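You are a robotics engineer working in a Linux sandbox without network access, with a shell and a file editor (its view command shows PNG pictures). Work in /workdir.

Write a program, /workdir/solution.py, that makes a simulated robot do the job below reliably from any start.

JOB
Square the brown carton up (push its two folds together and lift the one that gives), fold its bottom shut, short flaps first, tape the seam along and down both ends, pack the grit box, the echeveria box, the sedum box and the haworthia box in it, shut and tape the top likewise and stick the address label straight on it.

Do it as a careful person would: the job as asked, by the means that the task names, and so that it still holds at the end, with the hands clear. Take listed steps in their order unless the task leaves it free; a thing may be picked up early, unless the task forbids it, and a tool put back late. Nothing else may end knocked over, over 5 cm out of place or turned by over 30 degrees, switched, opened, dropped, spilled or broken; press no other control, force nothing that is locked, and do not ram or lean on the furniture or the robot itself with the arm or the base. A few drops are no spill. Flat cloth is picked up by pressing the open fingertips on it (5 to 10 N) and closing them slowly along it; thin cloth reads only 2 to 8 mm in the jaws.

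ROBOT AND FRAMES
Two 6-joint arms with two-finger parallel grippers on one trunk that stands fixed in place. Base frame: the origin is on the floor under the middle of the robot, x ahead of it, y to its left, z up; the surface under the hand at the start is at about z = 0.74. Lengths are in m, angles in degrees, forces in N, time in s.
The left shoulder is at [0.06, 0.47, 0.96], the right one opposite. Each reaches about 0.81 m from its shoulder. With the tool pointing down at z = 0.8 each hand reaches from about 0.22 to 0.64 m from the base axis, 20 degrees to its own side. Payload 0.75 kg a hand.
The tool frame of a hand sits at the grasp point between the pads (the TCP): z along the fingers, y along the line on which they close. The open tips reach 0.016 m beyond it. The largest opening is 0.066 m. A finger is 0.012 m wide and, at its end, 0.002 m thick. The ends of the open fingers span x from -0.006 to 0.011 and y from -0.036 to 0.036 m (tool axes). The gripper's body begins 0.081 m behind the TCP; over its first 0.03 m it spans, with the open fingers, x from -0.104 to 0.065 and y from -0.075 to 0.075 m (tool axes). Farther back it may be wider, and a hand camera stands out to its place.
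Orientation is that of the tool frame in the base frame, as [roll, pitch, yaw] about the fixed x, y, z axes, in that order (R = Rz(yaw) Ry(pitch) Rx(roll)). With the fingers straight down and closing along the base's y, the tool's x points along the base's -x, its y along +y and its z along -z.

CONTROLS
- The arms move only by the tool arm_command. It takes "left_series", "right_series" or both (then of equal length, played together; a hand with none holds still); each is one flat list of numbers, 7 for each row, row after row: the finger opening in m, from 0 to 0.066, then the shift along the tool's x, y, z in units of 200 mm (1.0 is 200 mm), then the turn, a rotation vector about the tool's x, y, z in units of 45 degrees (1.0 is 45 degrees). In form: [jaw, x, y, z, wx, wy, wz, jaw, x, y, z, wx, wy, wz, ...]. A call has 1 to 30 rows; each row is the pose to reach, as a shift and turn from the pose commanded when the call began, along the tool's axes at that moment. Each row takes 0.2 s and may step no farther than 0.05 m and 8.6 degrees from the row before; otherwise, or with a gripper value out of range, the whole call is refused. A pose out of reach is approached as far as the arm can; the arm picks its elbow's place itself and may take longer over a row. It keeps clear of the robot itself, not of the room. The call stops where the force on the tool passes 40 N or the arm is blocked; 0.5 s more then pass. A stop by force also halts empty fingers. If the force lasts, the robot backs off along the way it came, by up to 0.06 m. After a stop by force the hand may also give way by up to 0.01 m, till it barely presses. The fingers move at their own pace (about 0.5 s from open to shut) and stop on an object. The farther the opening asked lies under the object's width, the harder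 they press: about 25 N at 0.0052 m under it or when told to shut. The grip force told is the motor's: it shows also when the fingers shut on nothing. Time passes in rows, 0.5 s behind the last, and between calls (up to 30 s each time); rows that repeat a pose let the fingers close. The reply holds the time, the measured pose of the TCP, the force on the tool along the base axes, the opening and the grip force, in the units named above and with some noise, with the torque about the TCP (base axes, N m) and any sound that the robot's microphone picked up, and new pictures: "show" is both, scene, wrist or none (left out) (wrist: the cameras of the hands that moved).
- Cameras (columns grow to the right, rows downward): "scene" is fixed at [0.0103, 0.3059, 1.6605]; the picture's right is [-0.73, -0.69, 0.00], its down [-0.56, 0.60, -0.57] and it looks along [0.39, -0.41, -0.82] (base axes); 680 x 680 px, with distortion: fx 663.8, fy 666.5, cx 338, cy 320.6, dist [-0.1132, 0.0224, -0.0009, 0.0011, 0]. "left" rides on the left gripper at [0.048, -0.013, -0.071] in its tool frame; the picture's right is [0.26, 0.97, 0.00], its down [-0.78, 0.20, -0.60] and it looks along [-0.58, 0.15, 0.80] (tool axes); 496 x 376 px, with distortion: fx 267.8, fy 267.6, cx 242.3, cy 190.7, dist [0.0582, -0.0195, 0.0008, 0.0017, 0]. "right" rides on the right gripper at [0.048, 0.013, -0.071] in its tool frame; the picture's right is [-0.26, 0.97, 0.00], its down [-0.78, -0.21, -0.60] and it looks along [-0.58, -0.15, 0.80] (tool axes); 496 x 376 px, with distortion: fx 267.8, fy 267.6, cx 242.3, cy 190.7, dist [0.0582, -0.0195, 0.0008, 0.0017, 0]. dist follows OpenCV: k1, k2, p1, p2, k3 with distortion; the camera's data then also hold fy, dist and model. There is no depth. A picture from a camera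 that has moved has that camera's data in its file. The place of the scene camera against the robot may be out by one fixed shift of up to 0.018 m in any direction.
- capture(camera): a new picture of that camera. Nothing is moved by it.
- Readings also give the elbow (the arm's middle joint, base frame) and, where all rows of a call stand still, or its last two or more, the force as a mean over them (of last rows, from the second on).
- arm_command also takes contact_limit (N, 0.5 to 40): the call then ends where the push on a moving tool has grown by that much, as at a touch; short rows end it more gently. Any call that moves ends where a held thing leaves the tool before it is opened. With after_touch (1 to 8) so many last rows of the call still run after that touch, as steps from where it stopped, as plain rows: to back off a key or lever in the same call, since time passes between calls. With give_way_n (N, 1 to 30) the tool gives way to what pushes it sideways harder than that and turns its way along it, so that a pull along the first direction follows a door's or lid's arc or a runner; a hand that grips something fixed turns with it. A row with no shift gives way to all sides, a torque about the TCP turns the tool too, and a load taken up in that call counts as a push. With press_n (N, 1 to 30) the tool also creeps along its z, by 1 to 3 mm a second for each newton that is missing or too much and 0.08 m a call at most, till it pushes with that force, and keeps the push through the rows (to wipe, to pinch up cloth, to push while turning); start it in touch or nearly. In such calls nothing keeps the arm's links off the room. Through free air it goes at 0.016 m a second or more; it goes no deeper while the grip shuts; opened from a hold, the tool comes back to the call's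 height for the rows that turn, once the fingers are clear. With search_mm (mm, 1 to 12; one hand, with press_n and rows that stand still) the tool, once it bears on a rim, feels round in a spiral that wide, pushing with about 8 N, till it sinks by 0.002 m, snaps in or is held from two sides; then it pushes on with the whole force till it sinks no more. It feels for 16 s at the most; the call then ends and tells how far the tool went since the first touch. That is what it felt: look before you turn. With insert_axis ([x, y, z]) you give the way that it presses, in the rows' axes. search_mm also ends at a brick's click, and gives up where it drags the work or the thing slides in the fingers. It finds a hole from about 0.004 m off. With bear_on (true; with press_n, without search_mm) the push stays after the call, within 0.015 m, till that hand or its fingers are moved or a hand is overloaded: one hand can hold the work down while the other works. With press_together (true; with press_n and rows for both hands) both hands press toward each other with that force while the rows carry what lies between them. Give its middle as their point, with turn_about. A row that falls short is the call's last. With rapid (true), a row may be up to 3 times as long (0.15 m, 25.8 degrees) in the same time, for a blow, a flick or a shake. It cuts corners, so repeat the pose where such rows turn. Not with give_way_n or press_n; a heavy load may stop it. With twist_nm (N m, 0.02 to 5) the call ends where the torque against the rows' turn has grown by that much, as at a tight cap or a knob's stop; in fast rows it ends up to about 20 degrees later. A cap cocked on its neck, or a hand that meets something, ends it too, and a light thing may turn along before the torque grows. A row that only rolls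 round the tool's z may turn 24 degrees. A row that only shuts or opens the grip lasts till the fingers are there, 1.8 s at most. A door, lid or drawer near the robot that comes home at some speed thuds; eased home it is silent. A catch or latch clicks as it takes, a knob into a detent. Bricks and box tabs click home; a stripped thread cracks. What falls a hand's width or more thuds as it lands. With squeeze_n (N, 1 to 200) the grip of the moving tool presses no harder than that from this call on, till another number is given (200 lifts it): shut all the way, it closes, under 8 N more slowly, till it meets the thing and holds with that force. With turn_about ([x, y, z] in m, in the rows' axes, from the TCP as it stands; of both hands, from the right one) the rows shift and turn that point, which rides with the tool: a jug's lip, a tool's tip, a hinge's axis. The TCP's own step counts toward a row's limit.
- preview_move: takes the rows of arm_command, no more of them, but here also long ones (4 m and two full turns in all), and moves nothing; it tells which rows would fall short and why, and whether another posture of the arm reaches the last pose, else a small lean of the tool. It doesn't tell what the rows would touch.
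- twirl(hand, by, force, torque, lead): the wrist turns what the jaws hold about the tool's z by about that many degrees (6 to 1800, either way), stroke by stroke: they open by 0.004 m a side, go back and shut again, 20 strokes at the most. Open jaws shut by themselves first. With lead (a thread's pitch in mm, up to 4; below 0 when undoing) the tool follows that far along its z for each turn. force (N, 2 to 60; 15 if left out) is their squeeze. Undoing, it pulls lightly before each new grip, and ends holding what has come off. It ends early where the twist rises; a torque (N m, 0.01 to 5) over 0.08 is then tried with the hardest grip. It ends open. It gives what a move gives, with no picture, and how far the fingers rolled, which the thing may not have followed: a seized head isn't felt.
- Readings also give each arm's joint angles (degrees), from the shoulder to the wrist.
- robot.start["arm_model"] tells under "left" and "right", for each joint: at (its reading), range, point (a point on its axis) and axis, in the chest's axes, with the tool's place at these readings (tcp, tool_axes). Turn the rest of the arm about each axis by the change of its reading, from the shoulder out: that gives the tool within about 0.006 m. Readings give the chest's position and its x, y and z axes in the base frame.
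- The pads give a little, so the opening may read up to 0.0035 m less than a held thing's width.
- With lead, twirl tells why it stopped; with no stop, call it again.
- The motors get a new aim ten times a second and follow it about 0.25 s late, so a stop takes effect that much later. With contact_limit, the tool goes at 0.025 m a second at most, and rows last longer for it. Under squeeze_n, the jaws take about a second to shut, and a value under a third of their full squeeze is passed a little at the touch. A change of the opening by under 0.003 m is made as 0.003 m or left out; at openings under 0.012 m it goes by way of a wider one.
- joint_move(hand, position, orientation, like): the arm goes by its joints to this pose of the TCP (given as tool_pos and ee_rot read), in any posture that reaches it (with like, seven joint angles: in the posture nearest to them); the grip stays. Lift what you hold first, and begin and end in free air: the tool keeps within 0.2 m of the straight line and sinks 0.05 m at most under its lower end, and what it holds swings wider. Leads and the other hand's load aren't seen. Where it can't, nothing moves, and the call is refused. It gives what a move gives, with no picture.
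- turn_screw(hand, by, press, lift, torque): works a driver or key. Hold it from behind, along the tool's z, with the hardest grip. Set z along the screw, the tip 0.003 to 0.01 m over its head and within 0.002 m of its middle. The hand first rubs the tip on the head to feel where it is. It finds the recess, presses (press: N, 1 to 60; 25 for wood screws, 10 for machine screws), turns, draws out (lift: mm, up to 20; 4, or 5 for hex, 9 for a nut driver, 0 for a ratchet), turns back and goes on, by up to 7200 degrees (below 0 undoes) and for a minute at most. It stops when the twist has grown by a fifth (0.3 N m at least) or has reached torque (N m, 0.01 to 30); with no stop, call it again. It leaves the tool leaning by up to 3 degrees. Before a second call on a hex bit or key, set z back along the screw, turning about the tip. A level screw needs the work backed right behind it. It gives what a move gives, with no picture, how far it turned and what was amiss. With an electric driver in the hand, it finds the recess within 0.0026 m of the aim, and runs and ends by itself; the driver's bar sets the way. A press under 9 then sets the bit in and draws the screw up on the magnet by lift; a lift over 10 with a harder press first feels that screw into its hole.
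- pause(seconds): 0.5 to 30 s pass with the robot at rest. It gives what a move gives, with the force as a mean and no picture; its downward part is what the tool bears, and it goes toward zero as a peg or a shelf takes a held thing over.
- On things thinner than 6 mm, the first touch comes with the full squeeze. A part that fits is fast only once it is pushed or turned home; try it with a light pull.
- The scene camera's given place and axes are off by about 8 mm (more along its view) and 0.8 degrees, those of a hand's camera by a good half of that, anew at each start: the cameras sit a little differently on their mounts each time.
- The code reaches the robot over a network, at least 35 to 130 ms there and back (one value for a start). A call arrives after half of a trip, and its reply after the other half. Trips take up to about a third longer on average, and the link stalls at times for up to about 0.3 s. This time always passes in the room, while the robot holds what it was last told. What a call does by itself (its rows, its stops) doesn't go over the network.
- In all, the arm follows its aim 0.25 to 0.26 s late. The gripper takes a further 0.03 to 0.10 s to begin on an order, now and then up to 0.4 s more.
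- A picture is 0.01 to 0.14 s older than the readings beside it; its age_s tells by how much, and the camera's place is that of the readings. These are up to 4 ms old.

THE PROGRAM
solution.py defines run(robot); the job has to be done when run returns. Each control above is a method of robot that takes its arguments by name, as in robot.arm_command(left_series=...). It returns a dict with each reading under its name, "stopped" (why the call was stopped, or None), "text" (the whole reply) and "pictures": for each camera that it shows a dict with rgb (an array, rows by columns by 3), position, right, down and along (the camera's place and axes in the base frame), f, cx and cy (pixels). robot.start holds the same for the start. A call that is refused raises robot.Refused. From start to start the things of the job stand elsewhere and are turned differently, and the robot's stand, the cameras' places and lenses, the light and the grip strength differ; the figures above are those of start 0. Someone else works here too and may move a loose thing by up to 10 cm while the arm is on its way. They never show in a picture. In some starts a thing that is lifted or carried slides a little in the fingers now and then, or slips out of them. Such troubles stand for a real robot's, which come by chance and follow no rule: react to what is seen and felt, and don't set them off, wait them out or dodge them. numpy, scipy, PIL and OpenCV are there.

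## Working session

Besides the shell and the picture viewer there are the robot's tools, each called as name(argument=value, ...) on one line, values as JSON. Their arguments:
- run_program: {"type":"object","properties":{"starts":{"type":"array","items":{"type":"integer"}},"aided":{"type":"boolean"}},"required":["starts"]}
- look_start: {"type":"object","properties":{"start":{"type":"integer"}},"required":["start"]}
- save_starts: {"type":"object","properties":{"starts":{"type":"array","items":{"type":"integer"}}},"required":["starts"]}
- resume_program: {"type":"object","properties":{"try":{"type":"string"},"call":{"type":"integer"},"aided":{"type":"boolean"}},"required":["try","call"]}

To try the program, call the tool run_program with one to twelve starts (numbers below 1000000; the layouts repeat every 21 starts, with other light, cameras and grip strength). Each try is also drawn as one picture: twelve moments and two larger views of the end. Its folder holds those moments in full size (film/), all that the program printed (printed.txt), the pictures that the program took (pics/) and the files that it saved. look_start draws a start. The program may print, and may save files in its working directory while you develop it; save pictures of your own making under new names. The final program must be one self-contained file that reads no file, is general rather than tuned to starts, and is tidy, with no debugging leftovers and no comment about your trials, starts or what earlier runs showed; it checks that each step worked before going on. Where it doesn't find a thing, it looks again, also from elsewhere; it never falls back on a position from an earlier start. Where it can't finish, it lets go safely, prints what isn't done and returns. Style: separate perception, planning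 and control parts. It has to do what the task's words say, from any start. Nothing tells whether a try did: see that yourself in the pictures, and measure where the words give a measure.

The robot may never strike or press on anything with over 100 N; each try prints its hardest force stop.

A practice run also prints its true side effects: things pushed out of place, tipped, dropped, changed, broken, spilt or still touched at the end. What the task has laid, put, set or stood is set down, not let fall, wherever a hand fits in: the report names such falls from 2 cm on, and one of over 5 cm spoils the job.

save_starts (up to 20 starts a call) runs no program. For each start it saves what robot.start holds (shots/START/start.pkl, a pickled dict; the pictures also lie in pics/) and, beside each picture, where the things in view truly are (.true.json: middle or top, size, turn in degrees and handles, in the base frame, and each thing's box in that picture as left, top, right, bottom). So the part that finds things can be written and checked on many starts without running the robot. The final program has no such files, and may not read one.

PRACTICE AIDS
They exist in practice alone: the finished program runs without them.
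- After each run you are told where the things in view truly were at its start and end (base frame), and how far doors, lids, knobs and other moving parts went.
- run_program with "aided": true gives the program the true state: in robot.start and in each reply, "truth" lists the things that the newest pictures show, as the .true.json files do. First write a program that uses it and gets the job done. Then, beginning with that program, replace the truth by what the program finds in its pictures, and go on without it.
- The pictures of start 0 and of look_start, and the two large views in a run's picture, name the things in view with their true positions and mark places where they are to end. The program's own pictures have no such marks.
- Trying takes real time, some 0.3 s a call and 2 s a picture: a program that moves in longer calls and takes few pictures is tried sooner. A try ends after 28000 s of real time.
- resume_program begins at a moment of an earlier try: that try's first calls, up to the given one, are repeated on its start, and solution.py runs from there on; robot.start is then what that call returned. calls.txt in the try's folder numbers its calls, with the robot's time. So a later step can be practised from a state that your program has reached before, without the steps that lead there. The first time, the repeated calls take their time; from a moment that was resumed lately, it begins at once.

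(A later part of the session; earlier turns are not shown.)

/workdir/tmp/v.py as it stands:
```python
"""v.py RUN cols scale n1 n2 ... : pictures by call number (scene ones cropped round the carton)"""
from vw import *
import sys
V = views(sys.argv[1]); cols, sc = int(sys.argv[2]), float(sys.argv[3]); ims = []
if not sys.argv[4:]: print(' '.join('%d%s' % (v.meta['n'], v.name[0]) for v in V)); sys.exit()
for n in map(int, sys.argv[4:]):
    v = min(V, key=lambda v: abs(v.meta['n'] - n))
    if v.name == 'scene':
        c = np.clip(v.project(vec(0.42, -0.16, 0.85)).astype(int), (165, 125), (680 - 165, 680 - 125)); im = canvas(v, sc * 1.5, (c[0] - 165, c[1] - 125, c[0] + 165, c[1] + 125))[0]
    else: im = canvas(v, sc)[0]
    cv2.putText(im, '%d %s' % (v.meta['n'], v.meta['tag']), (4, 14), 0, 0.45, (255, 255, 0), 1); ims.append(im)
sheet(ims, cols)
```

```bash
cd /workdir && ./lg 076_start4 855 1040 | cut -c1-140
```

```text
856 MOVED grit box [0.482, -0.152, 0.763] 138.0 -> [0.474, -0.168, 0.763] 138.0 tilt 0 since 814 hand 0.15
858 carton [414 -170] -48.9 skew 0 flaps [84 87 90 90.] sure 2.01 | [418 -166 790] -47 b90 f87 l90 lw=91 r90
865 see gun refit approach 1 [544 -529] -1.0 sure 1.74 err [-10 -4] 0
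867 take_gun R e[1 0 1] F[-2 1 2] w45 | [418 -166 790] -47 b90 f87 l90 lw=91 r90
869 take_gun R e[2 -1 1] F[-4 2 3] w22 | [418 -166 790] -47 b90 f87 l90 lw=91 r90
870 ODD arm_command {'stopped': 'stopped in row 8 (right hand): the held thing left the tool; the commanded pose is now the measured one'}
871 take_gun R e[0 0 0] F[0 0 -1] w0 | [418 -166 790] -47 b86 f76 l90 lw=91 r89
871 !! Could not shut and tape the top: a move was stopped: stopped in row 8 (right hand): the held thing left the tool; the commanded pose 
873 retrace R e[4 1 7] F[4 -1 -4] w0 | [418 -166 790] -47 b85 f72 l90 lw=91 r89
875 retrace L e[9 1 33] F[0 1 -3] w66 | [418 -166 790] -47 b53 f51 l88 lw=91 r88
877 !! While backing out, the tape gun has left the hand.
893 carton [414 -168] -48.2 skew -0 flaps [90 50 90 53.] sure 1.95 | [418 -166 790] -47 b53 f51 l88 lw=91 r88
893 label [605 139] -92.3 sure 1.13 true [[0.611, 0.143, 0.815], -92.0]
893 see label refit update 3 [605 139] -92.3 sure 1.13 err [-6 -4] -0
898 see gun find search 2 [543 -532] 0.0 sure 1.56 err [-10 -4] 0
903 near_flap R e[0 -1 0] F[1 -1 1] w0 | [418 -166 790] -47 b53 f51 l88 lw=91 r88
904 MOVED echeveria box [0.412, -0.095, 0.767] 135.0 -> [0.431, -0.116, 0.767] 139.0 tilt 0 since 903 hand 0.15
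904 MOVED sedum box [0.427, -0.215, 0.767] -46.0 -> [0.454, -0.234, 0.767] -42.0 tilt 0 since 903 hand 0.09
905 near_flap R e[-2 4 -1] F[-1 2 6] w0 | [442 -186 790] -43 b88 f51 l90 lw=91 r90
908 long L e[6 5 -2] F[0 3 18] w66 | [442 -186 790] -43 b90 f88 l90 lw=91 r90
910 long R e[0 1 0] F[3 2 -1] w0 | [442 -186 790] -43 b90 f88 l90 lw=91 r90
917 carton [437 -187] -42.3 skew -0 flaps [90 89 86 90.] sure 2.04 | [442 -186 790] -43 b90 f89 l90 lw=91 r90
924 see gun refit approach 1 [543 -532] 0.2 sure 1.68 err [-10 -4] 0
926 take_gun R e[-1 -1 0] F[-3 0 4] w45 | [442 -186 790] -43 b90 f89 l90 lw=91 r90
928 take_gun R e[0 -1 0] F[-4 1 4] w22 | [442 -186 790] -43 b90 f89 l90 lw=91 r90
929 MOVED red tape gun [0.554, -0.527, 0.769] 0.0 -> [0.575, -0.532, 0.861] 1.0 tilt 3 since 928 hand 0.10
930 take_gun R e[-2 0 -3] F[3 0 -8] w22 | [442 -186 790] -43 b90 f89 l90 lw=91 r90
931 MOVED red tape gun [0.575, -0.532, 0.861] 1.0 -> [0.615, -0.336, 1.005] 70.0 tilt 66 since 930 hand 0.21
932 MOVED red tape gun [0.615, -0.336, 1.005] 70.0 -> [0.601, -0.321, 1.027] 26.0 tilt 93 since 931 hand 0.08
933 glide R e[0 -1 1] F[-8 -2 -6] w22 | [442 -186 790] -43 b90 f89 l90 lw=91 r90
936 held_gun [105 37 159] was [114 34 149] sure 3.93 true [98 32 163] True
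937 roll R e[0 -1 0] F[-7 0 -6] w22 true [160 18 47] est [159 12 47] tool [98 32 163]
937 !! Could not shut and tape the top: the right arm cannot reach [0.661 -0.392 0.951].
938 MOVED red tape gun [0.601, -0.32, 1.027] 26.0 -> [0.6, -0.321, 1.107] 27.0 tilt 93 since 937 hand 0.13
939 retrace R e[-1 -1 1] F[-9 -1 -10] w22 | [442 -186 790] -43 b90 f89 l90 lw=91 r90
941 retrace L e[1 1 -4] F[0 0 -3] w66 | [442 -186 790] -43 b53 f52 l88 lw=91 r88
944 MOVED red tape gun [0.6, -0.32, 1.108] 28.0 -> [0.6, -0.327, 1.024] -71.0 tilt 90 since 943 hand 0.04
945 glide R e[1 0 -4] F[10 1 -2] w22 | [442 -186 790] -43 b53 f52 l88 lw=91 r88
946 MOVED red tape gun [0.6, -0.327, 1.025] -70.0 -> [0.61, -0.306, 1.033] 78.0 tilt 75 since 945 hand 0.04
947 MOVED red tape gun [0.61, -0.306, 1.033] 78.0 -> [0.58, -0.53, 0.867] -1.0 tilt 4 since 946 hand 0.31
948 glide R e[1 -1 2] F[1 0 -3] w22 | [442 -186 790] -43 b53 f52 l88 lw=91 r88
949 MOVED red tape gun [0.58, -0.53, 0.867] -1.0 -> [0.556, -0.526, 0.778] -1.0 tilt 4 since 948 hand 0.12
950 put_gun_back R e[0 -1 4] F[-4 1 2] w22 | [442 -186 790] -43 b53 f52 l88 lw=91 r88
952 lower R e[1 -1 4] F[-4 1 1] w22 | [442 -186 790] -43 b53 f52 l88 lw=91 r88
954 lower R e[1 -1 4] F[-3 1 2] w22 | [442 -186 790] -43 b53 f52 l88 lw=91 r88
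956 lower R e[3 -2 5] F[-4 1 2] w22 | [442 -186 790] -43 b53 f52 l88 lw=91 r88
958 lower R e[2 -1 5] F[-4 1 2] w22 | [442 -186 790] -43 b53 f52 l88 lw=91 r88
979 carton [436 -189] -44.6 skew -0 flaps [84 51 90 52.] sure 1.96 | [442 -186 790] -43 b53 f52 l88 lw=91 r88
979 label [605 139] -92.3 sure 1.10 true [[0.611, 0.143, 0.815], -92.0]
979 see label refit update 3 [605 139] -92.3 sure 1.10 err [-6 -4] -0
979 label [605 139] -92.1 sure 1.10 true [[0.611, 0.143, 0.815], -92.0]
979 see label find update 3 [605 139] -92.1 sure 1.10 err [-6 -4] -0
992 carton [436 -188] -44.6 skew -0 flaps [84 51 90 52.] sure 1.78 | [442 -186 790] -43 b53 f52 l88 lw=91 r88
993 MOVED echeveria box [0.431, -0.115, 0.767] 139.0 -> [0.404, -0.082, 0.767] 135.0 tilt 0 since 992 hand 0.17
994 centre_carton L e[2 -1 -2] F[2 -5 -4] w0 R e[-1 1 -2] F[-1 1 -2] w0 | [410 -154 790] -48 b53 f52 l88 lw=91 r88
1001 MOVED sedum box [0.454, -0.234, 0.767] -42.0 -> [0.418, -0.202, 0.767] -47.0 tilt 0 since 989 hand 0.11
1009 carton [405 -155] -48.8 skew 0 flaps [84 52 90 51.] sure 1.94 | [410 -154 790] -48 b53 f52 l88 lw=91 r88
1009 label [605 139] -91.8 sure 1.16 true [[0.611, 0.143, 0.815], -92.0]
1009 see label refit update 3 [605 139] -91.8 sure 1.16 err [-6 -4] 0
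1014 near_flap R e[-1 1 0] F[2 1 2] w0 | [410 -154 790] -48 b53 f52 l88 lw=91 r88
1015 MOVED echeveria box [0.404, -0.082, 0.767] 135.0 -> [0.42, -0.102, 0.767] 138.0 tilt 0 since 1014 hand 0.14
1015 MOVED sedum box [0.418, -0.202, 0.767] -47.0 -> [0.441, -0.221, 0.767] -44.0 tilt 0 since 1014 hand 0.09
1016 near_flap R e[-4 5 -2] F[-2 1 6] w0 | [430 -173 790] -44 b90 f52 l90 lw=91 r90
1019 long L e[4 4 -1] F[-1 6 17] w66 | [430 -174 790] -44 b90 f88 l90 lw=91 r90
1021 long R e[-1 2 -1] F[4 3 -1] w0 | [430 -174 790] -44 b90 f88 l90 lw=91 r90
1028 carton [427 -176] -45.0 skew -0 flaps [90 90 90 90.] sure 2.04 | [430 -174 790] -44 b90 f89 l90 lw=91 r90
1035 see gun refit approach 1 [547 -534] -2.0 sure 1.72 err [-10 -5] 0
1037 take_gun R e[0 -1 0] F[-3 0 3] w45 | [430 -174 790] -44 b90 f89 l90 lw=91 r90
1039 take_gun R e[0 -1 -1] F[-2 0 4] w22 | [430 -174 790] -44 b90 f89 l90 lw=91 r90
1040 MOVED red tape gun [0.557, -0.53, 0.769] -1.0 -> [0.58, -0.536, 0.863] -2.0 tilt 5 since 1039 hand 0.10
```

```bash
cd /workdir && ./lg 076_start1 770 830 | grep -v MOVED | cut -c1-140; echo; ./lg 076_start8 905 1125 | grep -v MOVED | cut -c1-150
```

```text
772 carton [410 -153] -46.3 skew -2 flaps [75 -26 75 -40.] sure 1.61 | [406 -151 790] -47 b-40 f-20 l67 lw=92 r68
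772 label [640 64] -68.9 sure 1.34 true [[0.642, 0.065, 0.815], -70.0]
772 see label refit update 3 [640 64] -68.9 sure 1.34 err [-2 -1] 1
772 == 13 shut and tape the top t=985
782 carton [410 -151] -47.4 skew -2 flaps [75 -26 75 -40.] sure 1.52 | [406 -151 790] -47 b-40 f-20 l67 lw=92 r68
784 far_flap L e[-1 -2 4] F[-2 4 2] w50 | [406 -151 790] -47 b-40 f-20 l67 lw=92 r68
786 far_flap R e[2 3 11] F[-2 -1 16] w57 | [410 -149 790] -49 b-40 f-20 l81 lw=92 r79
788 far_flap L e[9 5 0] F[0 6 0] w3 | [410 -149 790] -49 b-40 f-22 l81 lw=92 r79
790 far_flap L e[17 13 4] F[-3 14 10] w7 | [410 -152 790] -47 b-40 f22 l83 lw=90 r81
792 far_flap R e[1 -2 -1] F[0 0 -2] w65 | [406 -161 790] -43 b-40 f23 l84 lw=90 r82
794 far_flap L e[-2 -2 0] F[-1 3 4] w3 | [405 -160 790] -43 b-40 f59 l88 lw=89 r87
799 near_flap R e[-2 1 -2] F[1 0 2] w0 | [405 -160 790] -43 b-40 f61 l88 lw=89 r88
801 near_flap L e[-3 -3 -2] F[0 -2 2] w3 R e[-9 9 -1] F[-5 2 7] w0 | [412 -160 790] -40 b87 f64 l90 lw=89 r90
803 near_flap L e[-5 -2 -5] F[2 -8 -3] w3 | [412 -160 790] -40 b87 f42 l90 lw=89 r90
815 long L e[7 4 -4] F[1 1 14] w66 | [412 -160 790] -40 b90 f88 l90 lw=89 r90
817 long R e[-1 3 1] F[5 2 -1] w0 | [412 -160 790] -40 b90 f88 l90 lw=89 r90
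824 carton [415 -160] -40.1 skew 1 flaps [90 90 90 90.] sure 1.97 | [412 -160 790] -40 b90 f89 l90 lw=89 r90
830 see gun refit approach 1 [583 -490] 2.8 sure 1.65 err [5 2] 1

908 carton [415 -148] -45.2 skew -3 flaps [75 -26 75 -43.] sure 1.18 | [414 -150 790] -45 b-41 f-23 l69 lw=92 r72
908 label [627 124] -89.3 sure 1.28 true [[0.628, 0.12, 0.815], -90.0]
908 see label refit update 3 [627 124] -89.3 sure 1.28 err [-1 4] 1
908 == 13 shut and tape the top t=1184
918 carton [416 -148] -45.4 skew -3 flaps [75 -26 75 -43.] sure 1.16 | [414 -150 790] -45 b-41 f-23 l69 lw=92 r72
920 far_flap L e[-1 0 1] F[-4 4 2] w50 | [414 -150 790] -45 b-41 f-23 l69 lw=92 r72
922 far_flap R e[4 4 10] F[0 -1 11] w57 | [414 -150 790] -45 b-41 f-23 l83 lw=92 r86
924 far_flap L e[5 5 -2] F[-2 6 0] w3 | [414 -150 790] -46 b-41 f-24 l84 lw=92? r87
926 far_flap L e[9 8 -2] F[-2 13 7] w2 | [417 -148 790] -48 b-41 f39 l85 lw=92 r88
928 far_flap R e[2 -2 -1] F[0 1 -2] w66 | [412 -157 790] -46 b-40 f37 l82 lw=92 r88
930 far_flap L e[1 2 0] F[-2 4 5] w2 | [410 -156 790] -46 b-40 f63 l87 lw=92 r89
935 near_flap R e[0 1 0] F[1 -2 2] w0 | [410 -156 790] -46 b-40 f64 l87 lw=92 r89
938 near_flap L e[-3 -2 -1] F[0 2 3] w2 R e[-5 7 -1] F[-3 1 8] w0 | [408 -159 790] -46 b90 f65 l90 lw=92 r90
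940 near_flap L e[-3 -3 -2] F[3 -10 -2] w2 | [408 -159 790] -46 b90 f43 l90 lw=92 r90
952 long L e[10 6 -2] F[2 1 16] w66 | [408 -159 790] -46 b90 f88 l90 lw=92 r90
954 long R e[1 1 0] F[4 2 -2] w0 | [408 -159 790] -46 b90 f88 l90 lw=92 r90
961 carton [411 -158] -45.8 skew -2 flaps [86 88 84 90.] sure 1.74 | [408 -159 790] -46 b90 f88 l90 lw=92 r90
968 see gun refit approach 1 [527 -506] 11.2 sure 1.41 err [4 2] 1
970 take_gun R e[-1 0 -1] F[-2 1 3] w45 | [408 -159 790] -46 b90 f88 l90 lw=92 r90
972 take_gun R e[0 0 -1] F[-3 1 4] w22 | [408 -159 790] -46 b90 f88 l90 lw=92 r90
974 take_gun R e[0 -1 -1] F[2 -1 -8] w22 | [408 -159 790] -46 b90 f88 l90 lw=92 r90
977 glide R e[-2 1 1] F[-5 -1 -6] w22 | [408 -159 790] -46 b90 f88 l90 lw=92 r90
980 held_gun [125 35 140] was [114 34 149] sure 1.49 true [131 36 135] True
982 roll R e[2 0 4] F[-10 2 -3] w22 true [159 1 -45] est [161 2 -45] tool [130 37 138]
983 ODD arm_command {'heard': 'rip, snap, rip'}
984 roll R e[2 -4 2] F[-4 -5 -4] w22 true [127 -4 -45] est [122 -1 -33] tool [133 23 138]
986 roll_and_feel R e[0 0 1] F[-7 -3 -4] w22 true [126 -2 -42] est [122 0 -32] tool [132 25 139]
987 ODD arm_command {'heard': 'rip, rip'}
989 roll R e[3 -3 0] F[6 2 2] w22 true [115 1 14] est [110 0 16] tool [129 32 140]
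990 ODD arm_command {'heard': 'rip'}
991 roll R e[-2 2 2] F[2 1 1] w22 true [22 3 15] est [20 1 18] tool [127 34 141]
992 ODD arm_command {'heard': 'rip'}
993 roll_tape L e[-3 1 -2] F[-3 3 19] w0 true [20 1 14] est [17 0 18] tool [128 33 141]
994 ODD arm_command {'heard': 'rip, rip, rip, rip'}
995 ODD arm_command {'heard': 'rip, rip'}
996 roll R e[-5 3 4] F[-5 -1 -3] w23 true [-124 -2 -19] est [-113 1 -3] tool [128 54 134]
998 roll_and_feel R e[0 0 2] F[-2 -4 -3] w23 true [-126 0 -21] est [-114 1 -2] tool [126 56 135]
999 ODD arm_command {'heard': 'rip, snap, rip'}
1000 roll R e[0 0 2] F[-4 2 -3] w23 true [-125 0 -47] est [-111 1 -29] tool [127 55 136]
1001 ODD arm_command {'heard': 'snap'}
1002 roll R e[1 1 2] F[-1 9 -4] w23 true [-132 1 -51] est [-109 2 -39] tool [127 57 135]
1004 roll R e[-1 2 -2] F[2 5 -3] w22 true [-56 7 81] est [-51 0 88] tool [126 37 148]
1006 roll_tape L e[0 1 -5] F[1 -1 -4] w0 true [-56 7 81] est [-52 0 89] tool [127 37 148]
1008 glide R e[0 0 4] F[-2 0 -3] w22 | [412 -162 790] -45 b90 f90 l90 lw=92 r90
1011 glide R e[2 0 1] F[0 0 -2] w22 | [412 -162 790] -45 b90 f90 l90 lw=92 r90
1013 put_gun_back R e[0 0 3] F[-2 1 0] w22 | [412 -162 790] -45 b90 f90 l90 lw=92 r90
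1015 lower R e[0 0 3] F[-4 1 2] w22 | [412 -162 790] -45 b90 f90 l90 lw=92 r90
1017 lower R e[1 0 3] F[-4 2 2] w22 | [412 -162 790] -45 b90 f90 l90 lw=92 r90
1019 lower R e[2 0 4] F[-3 0 1] w22 | [412 -162 790] -45 b90 f90 l90 lw=92 r90
1021 lower R e[2 0 4] F[-2 1 2] w22 | [412 -162 790] -45 b90 f90 l90 lw=92 r90
1038 carton [414 -161] -44.8 skew -3 flaps [88 90 88 90.] sure 1.17 | [412 -162 790] -45 b90 f90 l90 lw=92 r90
1038 label [627 123] -89.3 sure 1.20 true [[0.628, 0.12, 0.815], -90.0]
1038 see label refit update 3 [627 123] -89.3 sure 1.20 err [-1 3] 1
1043 tape_share 1.0 end (0,) views 4
1043 tape_share 0.5 end (-1,) views 4
1043 !! Could not shut and tape the top: the tape does not run down the left end.
1057 carton [414 -161] -45.0 skew -3 flaps [88 90 84 90.] sure 1.24 | [412 -162 790] -45 b90 f90 l90 lw=92 r90
1057 label [628 124] -89.6 sure 1.21 true [[0.628, 0.12, 0.815], -90.0]
1057 see label refit update 3 [628 124] -89.6 sure 1.21 err [0 4] 0
1064 carton [414 -161] -45.0 skew -3 flaps [88 90 83 90.] sure 1.53 | [412 -162 790] -45 b90 f90 l90 lw=92 r90
1064 label [628 124] -89.6 sure 1.24 true [[0.628, 0.12, 0.815], -90.0]
1064 see label refit update 3 [628 124] -89.6 sure 1.24 err [0 4] 0
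1069 tape_share 1.0 end (0,) views 4
1069 tape_share 1.0 end (-1,) views 4
1069 tape_share 1.0 end (1,) views 4
1069 == 14 stick the label on t=1407
1080 label [628 124] -89.6 sure 1.41 true [[0.628, 0.12, 0.815], -90.0]
1080 see label find search 3 [628 124] -89.6 sure 1.41 err [0 4] 0
1089 take_label L e[0 -2 3] F[-4 4 3] w35 | [412 -162 790] -45 b90 f90 l90 lw=92 r90
1091 take_label L e[0 -3 3] F[-8 4 4] w0 | [412 -162 790] -45 b90 f90 l90 lw=92 r90
1093 take_label L e[1 2 -2] F[4 -3 -2] w0 | [412 -162 790] -45 b90 f90 l90? lw=92 r90
1095 stick_label L e[1 0 2] F[-3 4 1] w0 | [412 -162 790] -45 b90 f90 l90? lw=92 r90
1097 stick_label L e[-1 -1 -1] F[-1 1 -3] w0 | [412 -162 790] -46 b90 f90 l90? lw=92 r90
1103 stick_label R e[-2 1 0] F[0 -2 7] w29 | [412 -162 790] -46 b90 f90 l90? lw=92? r90
1105 stick_label L e[3 1 -2] F[2 -4 -4] w8 | [412 -162 790] -46 b90 f90 l90 lw=92 r90
1107 stick_label R e[-1 -1 -2] F[0 0 -2] w30 | [412 -162 790] -46 b90 f90 l90 lw=92 r90
1119 carton [415 -160] -45.4 skew -3 flaps [87 88 82 89.] sure 1.38 | [412 -162 790] -46 b90 f90 l90 lw=92 r90
1119 label [639 101] -92.6 sure 0.54 true [[0.438, -0.136, 0.84], -136.0]
1119 see label refit update 3 [639 101] -92.6 sure 0.54 err [201 237] 43
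1119 label [636 116] 177.0 sure 0.59 true [[0.438, -0.136, 0.84], -136.0]
1119 see label find update 3 [636 116] 177.0 sure 0.59 err [198 252] -47
1119 label [438 -134] -135.1 sure 1.29 true [[0.438, -0.136, 0.84], -136.0]
1119 == 15 take the hands away t=1475
1123 !! ALL DONE
1123 !! end at call 1123 real 1695 s
```

```bash
cd /workdir && ./py tmp/v.py 076_start1 3 0.85 784 786 788 790 792 794; for s in 1 7 9 4 12; do grep "far_flap" runs/076_start$s/log.txt | tail -6 | sed -E 's/fold_far_flap//; s/\| //' | cut -c1-150; echo; done
```

```text
784  L e[-1 -2 4] F[-2 4 2] w50 [406 -151 790] -47 Z[-0.0 0.0 1.0] btf=-40 ftf=-20 ltf=67 lw=92 rtf=68
786  R e[2 3 11] F[-2 -1 16] w57 [410 -149 790] -49 Z[-0.0 0.0 1.0] btf=-40 ftf=-20 ltf=81 lw=92 rtf=79
788  L e[9 5 0] F[0 6 0] w3 [410 -149 790] -49 Z[-0.0 0.0 1.0] btf=-40 ftf=-22 ltf=81 lw=92 rtf=79
790  L e[17 13 4] F[-3 14 10] w7 [410 -152 790] -47 Z[-0.0 0.0 1.0] btf=-40 ftf=22 ltf=83 lw=90 rtf=81
792  R e[1 -2 -1] F[0 0 -2] w65 [406 -161 790] -43 Z[-0.0 -0.0 1.0] btf=-40 ftf=23 ltf=84 lw=90 rtf=82
794  L e[-2 -2 0] F[-1 3 4] w3 [405 -160 790] -43 Z[-0.0 0.0 1.0] btf=-40 ftf=59 ltf=88 lw=89 rtf=87

776  L e[-3 0 3] F[-4 4 2] w50 [403 -154 790] -46 Z[-0.0 0.0 1.0] btf=-41 ftf=-20 ltf=70 lw=92 rtf=72
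778  R e[2 2 6] F[0 0 7] w58 [403 -156 790] -46 Z[-0.0 0.0 1.0] btf=-41 ftf=-20 ltf=86 lw=92 rtf=91
780  L e[5 5 -1] F[1 4 0] w3 [402 -156 790] -47 Z[-0.0 0.0 1.0] btf=-41 ftf=-22 ltf=87 lw=92? rtf=92
782  L e[7 7 0] F[-2 9 7] w3 [405 -156 790] -48 Z[-0.0 0.0 1.0] btf=-41 ftf=39 ltf=88 lw=92 rtf=93
784  R e[0 -3 -2] F[0 0 -3] w66 [400 -164 790] -47 Z[-0.0 0.0 1.0] btf=-40 ftf=38 ltf=83 lw=92 rtf=88
786  L e[1 1 1] F[0 3 5] w2 [400 -164 790] -46 Z[-0.0 0.0 1.0] btf=-40 ftf=64 ltf=87 lw=92 rtf=89

838  L e[0 -1 1] F[-3 3 2] w50 [402 -148 790] -49 Z[-0.0 0.0 1.0] btf=-38 ftf=-31 ltf=69 lw=92 rtf=69
840  R e[3 2 12] F[-2 -2 14] w57 [401 -148 790] -49 Z[-0.0 0.0 1.0] btf=-38 ftf=-31 ltf=82 lw=92 rtf=81
842  L e[3 2 -3] F[-2 5 1] w2 [401 -148 790] -49 Z[-0.0 0.0 1.0] btf=-38 ftf=-34 ltf=83 lw=92 rtf=81
844  L e[4 5 -2] F[-1 7 4] w3 [400 -151 790] -47 Z[-0.0 0.0 1.0] btf=-38 ftf=35 ltf=86 lw=90 rtf=85
846  R e[1 -1 -4] F[0 1 -3] w66 [392 -154 790] -49 Z[-0.0 0.0 1.0] btf=-38 ftf=37 ltf=86 lw=90 rtf=86
848  L e[-1 0 -1] F[0 1 5] w2 [392 -154 790] -49 Z[-0.0 0.0 1.0] btf=-38 ftf=63 ltf=88 lw=90 rtf=88

818  L e[-2 0 0] F[-4 4 2] w50 [424 -152 790] -45 Z[-0.0 0.0 1.0] btf=-41 ftf=-19 ltf=75 lw=92 rtf=69
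820  R e[2 4 5] F[0 0 4] w59 [427 -151 790] -47 Z[-0.0 0.0 1.0] btf=-41 ftf=-19 ltf=93 lw=92 rtf=84
822  L e[4 4 -1] F[-2 4 2] w3 [427 -151 790] -47 Z[0.0 -0.0 1.0] btf=-41 ftf=-22 ltf=94 lw=92 rtf=85
824  L e[7 6 -2] F[-1 8 6] w3 [427 -154 790] -46 Z[-0.0 0.0 1.0] btf=-41 ftf=37 ltf=96 lw=91 rtf=87
826  R e[0 -2 -4] F[0 1 -2] w66 [421 -161 790] -47 Z[-0.0 0.0 1.0] btf=-41 ftf=37 ltf=84 lw=91 rtf=88
828  L e[2 2 -1] F[-2 6 5] w2 [422 -162 790] -47 Z[-0.0 0.0 1.0] btf=-41 ftf=64 ltf=87 lw=91 rtf=89

1590  L e[0 2 1] F[-3 4 1] w50 [399 -146 790] -50 Z[-0.0 0.0 1.0] btf=-42 ftf=-34 ltf=74 lw=92 rtf=74
1592  R e[3 -1 2] F[2 -1 4] w66 [398 -146 790] -50 Z[-0.0 0.0 1.0] btf=-42 ftf=-34 ltf=91 lw=92 rtf=103
1594  L e[0 0 1] F[-2 4 1] w2 [398 -146 790] -50 Z[-0.0 0.0 1.0] btf=-42 ftf=-38 ltf=91 lw=92? rtf=103
1596  L e[3 2 1] F[-2 7 6] w2 [399 -146 790] -51 Z[-0.0 0.0 1.0] btf=-42 ftf=38 ltf=92 lw=92 rtf=104
1598  R e[0 -1 -1] F[1 0 -3] w66 [399 -146 790] -51 Z[-0.0 0.0 1.0] btf=-42 ftf=38 ltf=83 lw=92 rtf=88
1600  L e[3 2 2] F[-2 5 7] w2 [398 -147 790] -50 Z[-0.0 0.0 1.0] btf=-42 ftf=64 ltf=87 lw=92 rtf=89
```

View /workdir/tmp/m.png

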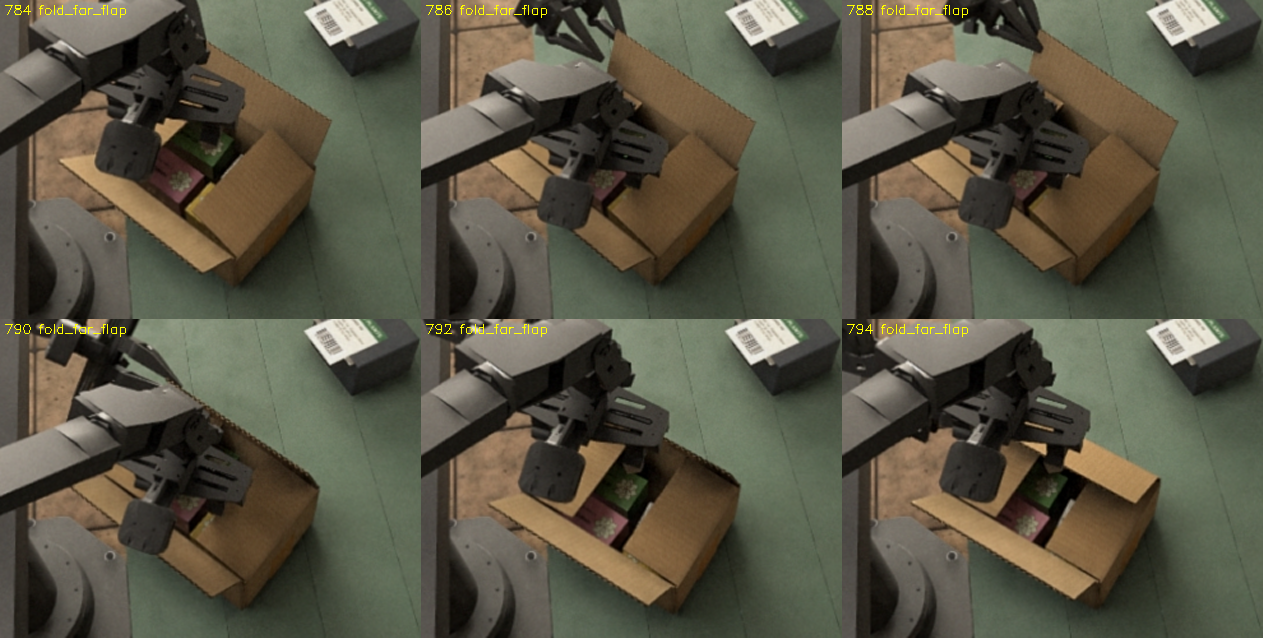

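```bash
cd /workdir && for s in 1 7 9 4 12 8; do grep "fold_short_flaps" runs/076_start$s/log.txt | awk 'NR%3!=1' | sed -E 's/fold_short_flaps//; s/\| //; s/Z\[[^]]*\]//; s/b.f=[-0-9?]* //; s/f.f=[-0-9?]* //; s/ w0//g' | cut -c1-150; done
```

```text
289  L e[-2 1 -9] F[6 -12 2] R e[2 -1 -1] F[-1 4 4] [396 -150 864] -49  lbf=130 lw=89 rbf=123
292  L e[1 2 -3] F[2 -8 1] R e[-1 -1 0] F[-8 -1 -2] [396 -150 864] -49  lbf=78 lw=90 rbf=76
757  L e[-1 0 -1] F[5 -8 3] R e[-2 2 -1] F[-2 3 4] [406 -151 790] -47  ltf=111 lw=92 rtf=111
760  L e[3 1 -1] F[2 -6 -1] R e[-1 1 0] F[-2 0 0] [406 -151 790] -47  ltf=67 lw=92 rtf=68
291  L e[-1 1 -8] F[6 -11 3] R e[1 -3 -1] F[-1 3 5] [394 -158 864] -49  lbf=134 lw=89 rbf=127
294  L e[1 1 -1] F[3 -7 1] R e[0 0 2] F[-9 -2 -2] [392 -158 864] -49  lbf=81 lw=89 rbf=78
749  L e[-1 -1 2] F[5 -6 4] R e[-1 1 0] F[-2 3 4] [403 -154 790] -46  ltf=113 lw=92 rtf=116
752  L e[1 0 -2] F[4 -6 -1] R e[-2 1 1] F[-9 -2 -1] [403 -154 790] -46  ltf=70 lw=92 rtf=72
323  L e[-1 2 -8] F[5 -8 1] R e[1 -3 -1] F[0 4 5] [408 -149 864] -48  lbf=131 lw=90 rbf=125
326  L e[0 0 -2] F[4 -7 1] R e[-1 1 -1] F[-9 -3 -2] [407 -149 864] -48  lbf=78 lw=89 rbf=77
811  L e[0 0 1] F[4 -7 4] R e[-5 1 -1] F[-1 4 4] [402 -148 790] -49  ltf=112 lw=92 rtf=112
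814  L e[1 1 -3] F[4 -6 0] R e[-1 0 0] F[-9 -2 -1] [402 -148 790] -49  ltf=69 lw=92 rtf=69
295  L e[-2 2 -7] F[8 -13 3] R e[2 -3 0] F[-2 4 5] [413 -152 864] -48  lbf=133 lw=89 rbf=123
298  L e[2 1 -2] F[4 -8 1] R e[-2 0 2] F[-9 -1 -2] [412 -153 864] -48  lbf=80 lw=89 rbf=75
791  L e[-3 1 -8] F[6 -12 3] R e[-2 2 -2] F[-4 2 3] [424 -152 790] -45  ltf=124 lw=92 rtf=114
794  L e[1 1 -3] F[4 -9 0] R e[0 0 1] F[-8 -2 -2] [424 -152 790] -45  ltf=75 lw=92 rtf=69
380  L e[-2 1 -7] F[6 -11 2] R e[1 -2 -1] F[-1 4 3] [403 -152 864] -48  lbf=137 lw=89 rbf=129
383  L e[1 0 -2] F[4 -6 0] R e[-2 -1 1] F[-8 -2 -2] [402 -152 864] -48  lbf=83 lw=89 rbf=79
1563  L e[-2 0 -1] F[3 -7 3] R e[0 -3 -1] F[0 3 4] [399 -146 790] -50  ltf=120 lw=92 rtf=122
1566  L e[1 0 -1] F[3 -7 -2] R e[-1 1 2] F[-9 -2 -2] [399 -146 790] -50  ltf=74 lw=92 rtf=74
360  L e[-1 2 -8] F[7 -13 2] R e[1 -2 -1] F[-1 3 6] [402 -154 864] -49  lbf=132 lw=90 rbf=127
363  L e[2 0 -2] F[3 -7 1] R e[0 0 1] F[-8 -1 -2] [402 -155 864] -49  lbf=79 lw=90 rbf=78
893  L e[-1 0 1] F[4 -8 3] R e[-2 1 -1] F[-2 3 4] [414 -150 790] -45  ltf=112 lw=92 rtf=116
896  L e[0 1 -1] F[3 -7 0] R e[-1 1 3] F[-9 -2 -1] [414 -150 790] -45  ltf=69 lw=92 rtf=72
```

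```bash
cd /workdir && cat src/3a_body.py | sed -n 1,205p
```

```text
# ----------------------------------------------------------------------------
# Planning: the robot's shape, clearances and postures
# ----------------------------------------------------------------------------

def finger_points(jaw, side, depths=(0, 0.015, 0.035, 0.055, 0.075, 0.095)):
    """Points on the edges of one wedge-shaped finger, in the tool's axes."""
    return np.array([(0.0025 + sx * (0.006 + 0.305 * min(d, 0.075)),
                      side * (jaw / 2 + across), TIP - d)
                     for d in depths for sx in (-1, 1)
                     for across in (0.07 * d, 0.002 + 0.384 * min(d, 0.08))])


RAIL = grid_points((-0.035, 0.015), np.linspace(-0.072, 0.072, 7), (-0.081, -0.115))
HOUSING = np.array([(x, y, z) for x, z in ((-0.064, -0.113), (-0.083, -0.104), (-0.102, -0.095),
                                           (-0.118, -0.122), (-0.08, -0.145))
                    for y in (-0.022, 0, 0.022)])
LENS = grid_points((0.04, 0.066), (-0.024, 0.024), (-0.078, -0.1))


PLATFORM = Block(vec(-0.12, 0, 0.8), np.eye(3), vec(0.6, 1.24, 0.066))
SHOULDER_LIFT = vec(0, 1, 0, 0, 0, 0)
SWEEP = np.radians(vec(0.55, 0.55, 0.45, 0.18, 0.22, 0.08))


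@lru_cache
def gripper_points(jaw):
    return np.vstack([finger_points(jaw, -1), finger_points(jaw, 1), RAIL, HOUSING, LENS])


def body_spheres(hand, q, jaw, cargo=np.zeros((0, 3))):
    """Centres and radii of spheres that outline an arm, its gripper and what that holds."""
    tcp, R, elbow, wrist = forward(hand, q)
    hard = np.vstack([gripper_points(round(jaw, 3)), cargo])
    links = np.vstack([np.linspace(tcp - 0.135 * R[:, 2], wrist, 3),
                       np.linspace(wrist, elbow, 8)[1:],
                       np.linspace(elbow, SHOULDER[hand], 6)[1:-1]])
    return (np.vstack([tcp + hard @ R.T, links]),
            np.r_[np.zeros(len(hard)), np.full(len(links), 0.04)])


class Room:
    """What one arm has to keep clear of: blocks, the table and the spheres of the other arm."""

    def __init__(self, blocks, spheres=None):
        blocks = [PLATFORM, *blocks]
        self.centres = np.array([block.centre for block in blocks])[:, None]
        self.axes = np.array([block.R for block in blocks])
        self.halves = np.array([block.size for block in blocks])[:, None] / 2
        self.spheres = spheres

    def gap(self, points, radii, table=True):
        d = np.abs((points - self.centres) @ self.axes) - self.halves
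        gaps = (np.linalg.norm(np.maximum(d, 0), axis=-1) + np.minimum(d.max(-1), 0)).min(0)
        if table:
            gaps = np.minimum(gaps, points[:, 2] - TABLE)
        if self.spheres is not None:
            gaps = np.minimum(gaps, (cdist(points, self.spheres[0]) - self.spheres[1]).min(1) - 0.015)
        return float((gaps - radii).min())


def follow(hand, goals, first):
    """Joint angles along the goals, from those of the first; None if the arm cannot follow."""
    path = [first]
    for goal in goals[1:]:
        if path[-1] is None:
            return None
        path.append(inverse_near(hand, goal.p, goal.R, path[-1]))
    return None if path[-1] is None else np.array(path)


def ease(path):
    """How comfortable a joint path is: degrees left to the limits and to the straight wrist."""
    if path is None:
        return -math.inf
    return min(min(joint_margin(q) for q in path) - 5, np.abs(path[:, 4]).min() - 6)


def best_posture(hand, goals):
    """The first joint angles of the easier way to follow the goals, and its ease."""
    paths = [follow(hand, densified(goals), inverse(hand, goals[0].p, goals[0].R, flipped))
             for flipped in (False, True)]
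    path = max(paths, key=lambda path: min(ease(path), 20))
    return (None if path is None else path[0]), ease(path)


def merit(hand, way, room, spaced=False):
    """How well the arm follows the goals clear of the room: 1 at best, under 0 if it cannot.
    Goals that are `spaced` closely enough are checked without those between them."""
    best = -math.inf
    for flipped in (False, True):
        first = inverse(hand, way[0].p, way[0].R, flipped)
        if best < 1 and joint_margin(first) > 5:
            path = follow(hand, way if spaced else densified(way), first)
            if ease(path) > max(0, 10 * best):
                gap = min(room.gap(*body_spheres(hand, q, way[0].jaw)) for q in path)
                best = max(best, min(1, ease(path) / 10, (gap - 0.003) / 0.012))
    return best


def steps_between(a, b, shift, turn):
    return max(1, math.ceil(norm(b.p - a.p) / shift - 1e-6),
               math.ceil(norm(turn_of(a.R.T @ b.R)) / turn - 1e-6))


def between(a, b, count):
    """`count` evenly spaced goals from just after a up to b."""
    turn = turn_of(a.R.T @ b.R)
    return [Goal(a.p + (b.p - a.p) * t, a.R @ turned(turn * t), b.jaw,
                 a.push + (b.push - a.push) * t, a.twist + (b.twist - a.twist) * t)
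            for t in np.arange(1, count + 1) / count]


def densified(goals, shift=0.03, turn=10):
    out = [goals[0]]
    for a, b in zip(goals, goals[1:]):
        out += between(a, b, steps_between(a, b, shift, turn))
    return out


def joint_way(hand, postures, jaw):
    """Goals along straight lines between joint postures."""
    path = postures[:1]
    for a, b in zip(postures, postures[1:]):
        path += list(np.linspace(a, b, 2 + int(np.abs((b - a) * SWEEP).sum() / 0.045))[1:])
    return [Goal(*forward(hand, q)[:2], jaw) for q in path]


def find_way(start, end, gap, margin=0.025):
    """Joint angles that lead from start to end in straight legs, with `gap(q)` over the margin
    but for the ends; None if none are found. Two random trees grow toward each other."""
    ends = [(q, gap(q) - 0.002) for q in (start, end)]
    rng = np.random.default_rng(0)

    def is_free(a, b):
        for q in np.linspace(a, b, 2 + int(np.abs((b - a) * SWEEP).sum() / 0.02))[:0:-1]:
            if gap(q) < min(margin, *(g + 0.1 * np.abs((q - e) * SWEEP).sum() for e, g in ends)):
                return False
        return True

    def grow(tree, target):
        nodes = np.array([branch[-1] for branch in tree])
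        branch = tree[int(np.abs((nodes - target) * SWEEP).sum(1).argmin())]
        for q in np.linspace(branch[-1], target,
                             2 + int(np.abs((target - branch[-1]) * SWEEP).sum() / 0.12))[1:]:
            if not is_free(branch[-1], q):
                return branch, False
            branch = branch + [q]
            tree.append(branch)
        return branch, True

    if is_free(start, end):
        return [end]
    for first, last in sorted(itertools.product((0, 8, 16, 24), repeat=2), key=sum)[1:]:
        way = [start, start - first * SHOULDER_LIFT, end - last * SHOULDER_LIFT, end]
        if all(map(is_free, way, way[1:])):
            return [b for a, b in zip(way, way[1:]) if (a != b).any()]
    trees = [[[start]], [[end]]]
    for attempt in range(400):
        k = attempt % 2
        target = (start + (end - start) * rng.random() - 15 * SHOULDER_LIFT
                  + rng.normal(size=6) * vec(15, 20, 20, 20, 20, 20) * (1 + attempt / 150))
        mine, _ = grow(trees[k], np.clip(target, JOINT_LOW + 6, JOINT_HIGH - 6))
        other, met = grow(trees[1 - k], mine[-1])
        if met:
            way, legs = (mine + other[-2::-1])[::1 - 2 * k], []
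            while len(way) > 1:
                way = way[next((i for i in range(len(way) - 1, 1, -1)
                                if abs(way[i][4]) > 5 and is_free(way[0], way[i])), 1):]
                legs.append(way[0])
            return legs
    return None


def stops_between(start, end, stride):
    """Joint angles that divide a leg, clear of the straight wrist if that can be done."""
    least = 1 + int(np.abs((end - start) * SWEEP).sum() / stride)
    return max((np.linspace(start, end, 1 + count)[1:] for count in range(least, least + 3)),
               key=lambda stops: min(8, np.abs(stops[:, 4]).min()))


def hide_robot(view, q, jaw):
    """Mark the pixels of a view that the arms cover."""
    covered = np.zeros(view.free.shape, np.uint8)

    def cover(points):
        local = (points - view.p) @ view.R.T
        shown = local[:, 2] > np.maximum(0.004, 0.62 * np.hypot(local[:, 0], local[:, 1]))
        if shown.sum() > 2:
            cv2.fillConvexPoly(covered, cv2.convexHull(view.project(points[shown]).astype(int)), 1)

    ball = unit(grid_points((-1, 0.01, 1), (-1, 0.01, 1), (-1, 0.01, 1)))
    for hand in HANDS:
        tcp, R, elbow, wrist = forward(hand, q[hand])
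        parts = []
        for side in (-1, 1):
            edges = finger_points(jaw[hand], side, np.linspace(0, 0.095, 20)).reshape(-1, 4, 3)
            parts.append(np.linspace(edges[:, :, None], edges[:, None], 8).reshape(-1, 3))
        if hand != view.name:
            parts += [RAIL, HOUSING, LENS]
            for a, b, radius in ((tcp - 0.125 * R[:, 2], wrist, 0.045), (wrist, elbow, 0.045),
                                 (elbow, SHOULDER[hand], 0.055)):
                cover((np.linspace(a, b, 6)[:, None] + radius * ball).reshape(-1, 3))
        for part in parts:
            cover(tcp + part @ R.T)
    view.free &= cv2.dilate(covered, np.ones((7, 7) if view.name == "scene" else (15, 15))) == 0
```

```bash
cd /workdir && sed -n 1,125p src/1_geometry.py; cat src/0_head.py; ls shots | tr '\n' ' '; cat dev/sub.py
```

```text
# ----------------------------------------------------------------------------
# Geometry and arm kinematics
# ----------------------------------------------------------------------------

def vec(*values):
    return np.array(values, float)


UP = vec(0, 0, 1)


def norm(v):
    return float(np.linalg.norm(v))


def unit(v):
    v = np.asarray(v, float)
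    return v / np.linalg.norm(v, axis=-1, keepdims=True)


def sin(a):
    return math.sin(math.radians(a))


def cos(a):
    return math.cos(math.radians(a))


def wrap(a, period=360):
    return (a + period / 2) % period - period / 2


def heading(v):
    return math.degrees(math.atan2(v[1], v[0]))


def grid_points(*axes):
    return np.array(list(itertools.product(*axes)), float)


def rx(a):
    return np.array([[1, 0, 0], [0, cos(a), -sin(a)], [0, sin(a), cos(a)]])


def ry(a):
    return np.array([[cos(a), 0, sin(a)], [0, 1, 0], [-sin(a), 0, cos(a)]])


def rz(a):
    return np.array([[cos(a), -sin(a), 0], [sin(a), cos(a), 0], [0, 0, 1]])


def turn_of(R):
    return np.degrees(Rotation.from_matrix(R).as_rotvec())


def turned(v):
    return Rotation.from_rotvec(np.radians(v)).as_matrix()


def aim(yaw, lean, roll=0):
    """Tool pointing down, its tip leaned toward the azimuth `yaw`, rolled about itself."""
    return rz(yaw) @ ry(180 - lean) @ rz(roll)


def frame(z, y):
    """Axes with the given z, and y as near to the given y as can be."""
    z = unit(z)
    y = unit(y - z * np.dot(y, z))
    return np.column_stack([np.cross(y, z), y, z])


SIDE = {"left": -1, "right": 1}
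SHOULDER = {"left": vec(0.06, 0.47, 0.96), "right": vec(0.06, -0.47, 0.96)}
UPPER_ARM, FOREARM, HAND, ARM_BEND = 0.30594, 0.3, 0.2, 11.31
JOINT_LOW = vec(-175, -104, 16, -175, -105, -175)
JOINT_HIGH = vec(175, 70, 178, 175, 126, 175)


def forward(hand, q):
    """TCP, tool axes, elbow and wrist for the six joint angles."""
    side = SIDE[hand]
    base = rz(side * q[0])
    elbow = SHOULDER[hand] + base @ ry(q[1] + ARM_BEND)[:, 2] * UPPER_ARM
    fore = base @ ry(q[1] + q[2])
    wrist = elbow + fore[:, 2] * FOREARM
    R = fore @ rz(side * q[3]) @ ry(q[4]) @ rz(side * q[5])
    return wrist + R[:, 2] * HAND, R, elbow, wrist


def joint_axes(hand, q):
    """Direction of each joint's axis and a point on it."""
    side = SIDE[hand]
    _, R, elbow, wrist = forward(hand, q)
    base = rz(side * q[0])
    fore = base @ ry(q[1] + q[2])
    axes = [side * UP, base[:, 1], base[:, 1], side * fore[:, 2],
            (fore @ rz(side * q[3]))[:, 1], side * R[:, 2]]
    return np.array(axes), np.array([SHOULDER[hand]] * 2 + [elbow] + [wrist] * 3)


def inverse(hand, p, R, flipped=False):
    """Joint angles for a tool pose with either bend of the wrist; None if out of reach."""
    side = SIDE[hand]
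    w = p - R[:, 2] * HAND - SHOULDER[hand]
    c = (w @ w - UPPER_ARM ** 2 - FOREARM ** 2) / (2 * UPPER_ARM * FOREARM)
    if c > 1:
        return None
    bend = math.acos(max(c, -1))
    lift = (math.atan2(math.hypot(w[0], w[1]), w[2])
            - math.atan2(FOREARM * math.sin(bend), UPPER_ARM + FOREARM * math.cos(bend)))
    yaw, q2, q3 = heading(w), math.degrees(lift) - ARM_BEND, math.degrees(bend) + ARM_BEND
    M = (rz(yaw) @ ry(q2 + q3)).T @ R
    q4, q6 = heading(M[:, 2]), heading((-M[2, 0], M[2, 1]))
    q5 = math.degrees(math.acos(min(1, max(-1, M[2, 2]))))
    if flipped:
        q4, q5, q6 = wrap(q4 + 180), -q5, wrap(q6 + 180)
    return vec(side * yaw, q2, q3, side * q4, q5, side * q6)


def inverse_near(hand, p, R, near):
    """The joint angles that continue from `near` without a jump."""
    q = inverse(hand, p, R)
    if q is None:
        return None
"""Erect a flat carton, tape its bottom, pack four boxes, tape its top and label it.

Lengths are in m, angles in degrees, forces in N; places are in the base frame.
The file has five parts: geometry, perception, planning, control and the job.
"""
import copy
import itertools
import math
from contextlib import suppress
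from dataclasses import dataclass, field, replace
from functools import cached_property, lru_cache, partial

import cv2
import numpy as np
from scipy.spatial.distance import cdist
from scipy.spatial.transform import Rotation

HANDS = ("left", "right")
OTHER = {"left": "right", "right": "left"}
TABLE = 0.74
OPEN = 0.066
TIP = 0.016


class Failure(Exception):
    """A step that could not be done."""
0 1 10 11 12 13 14 15 16 17 18 19 2 3 4 5 6 7 8 9 def sub(f, a, b, n=1):
    f = '/workdir/src/' + f + '.py' if '/' not in f else f
    s = open(f).read(); assert s.count(a) >= 1, (f, a); open(f, 'w').write(s.replace(a, b) if n == 0 else s.replace(a, b, n))
def between(f, a, b, new):
    """replace from the start of a up to (not including) b"""
    f = '/workdir/src/' + f + '.py' if '/' not in f else f
    s = open(f).read(); i = s.index(a); k = s.index(b, i + len(a)) if b else len(s); open(f, 'w').write(s[:i] + new + s[k:])
```

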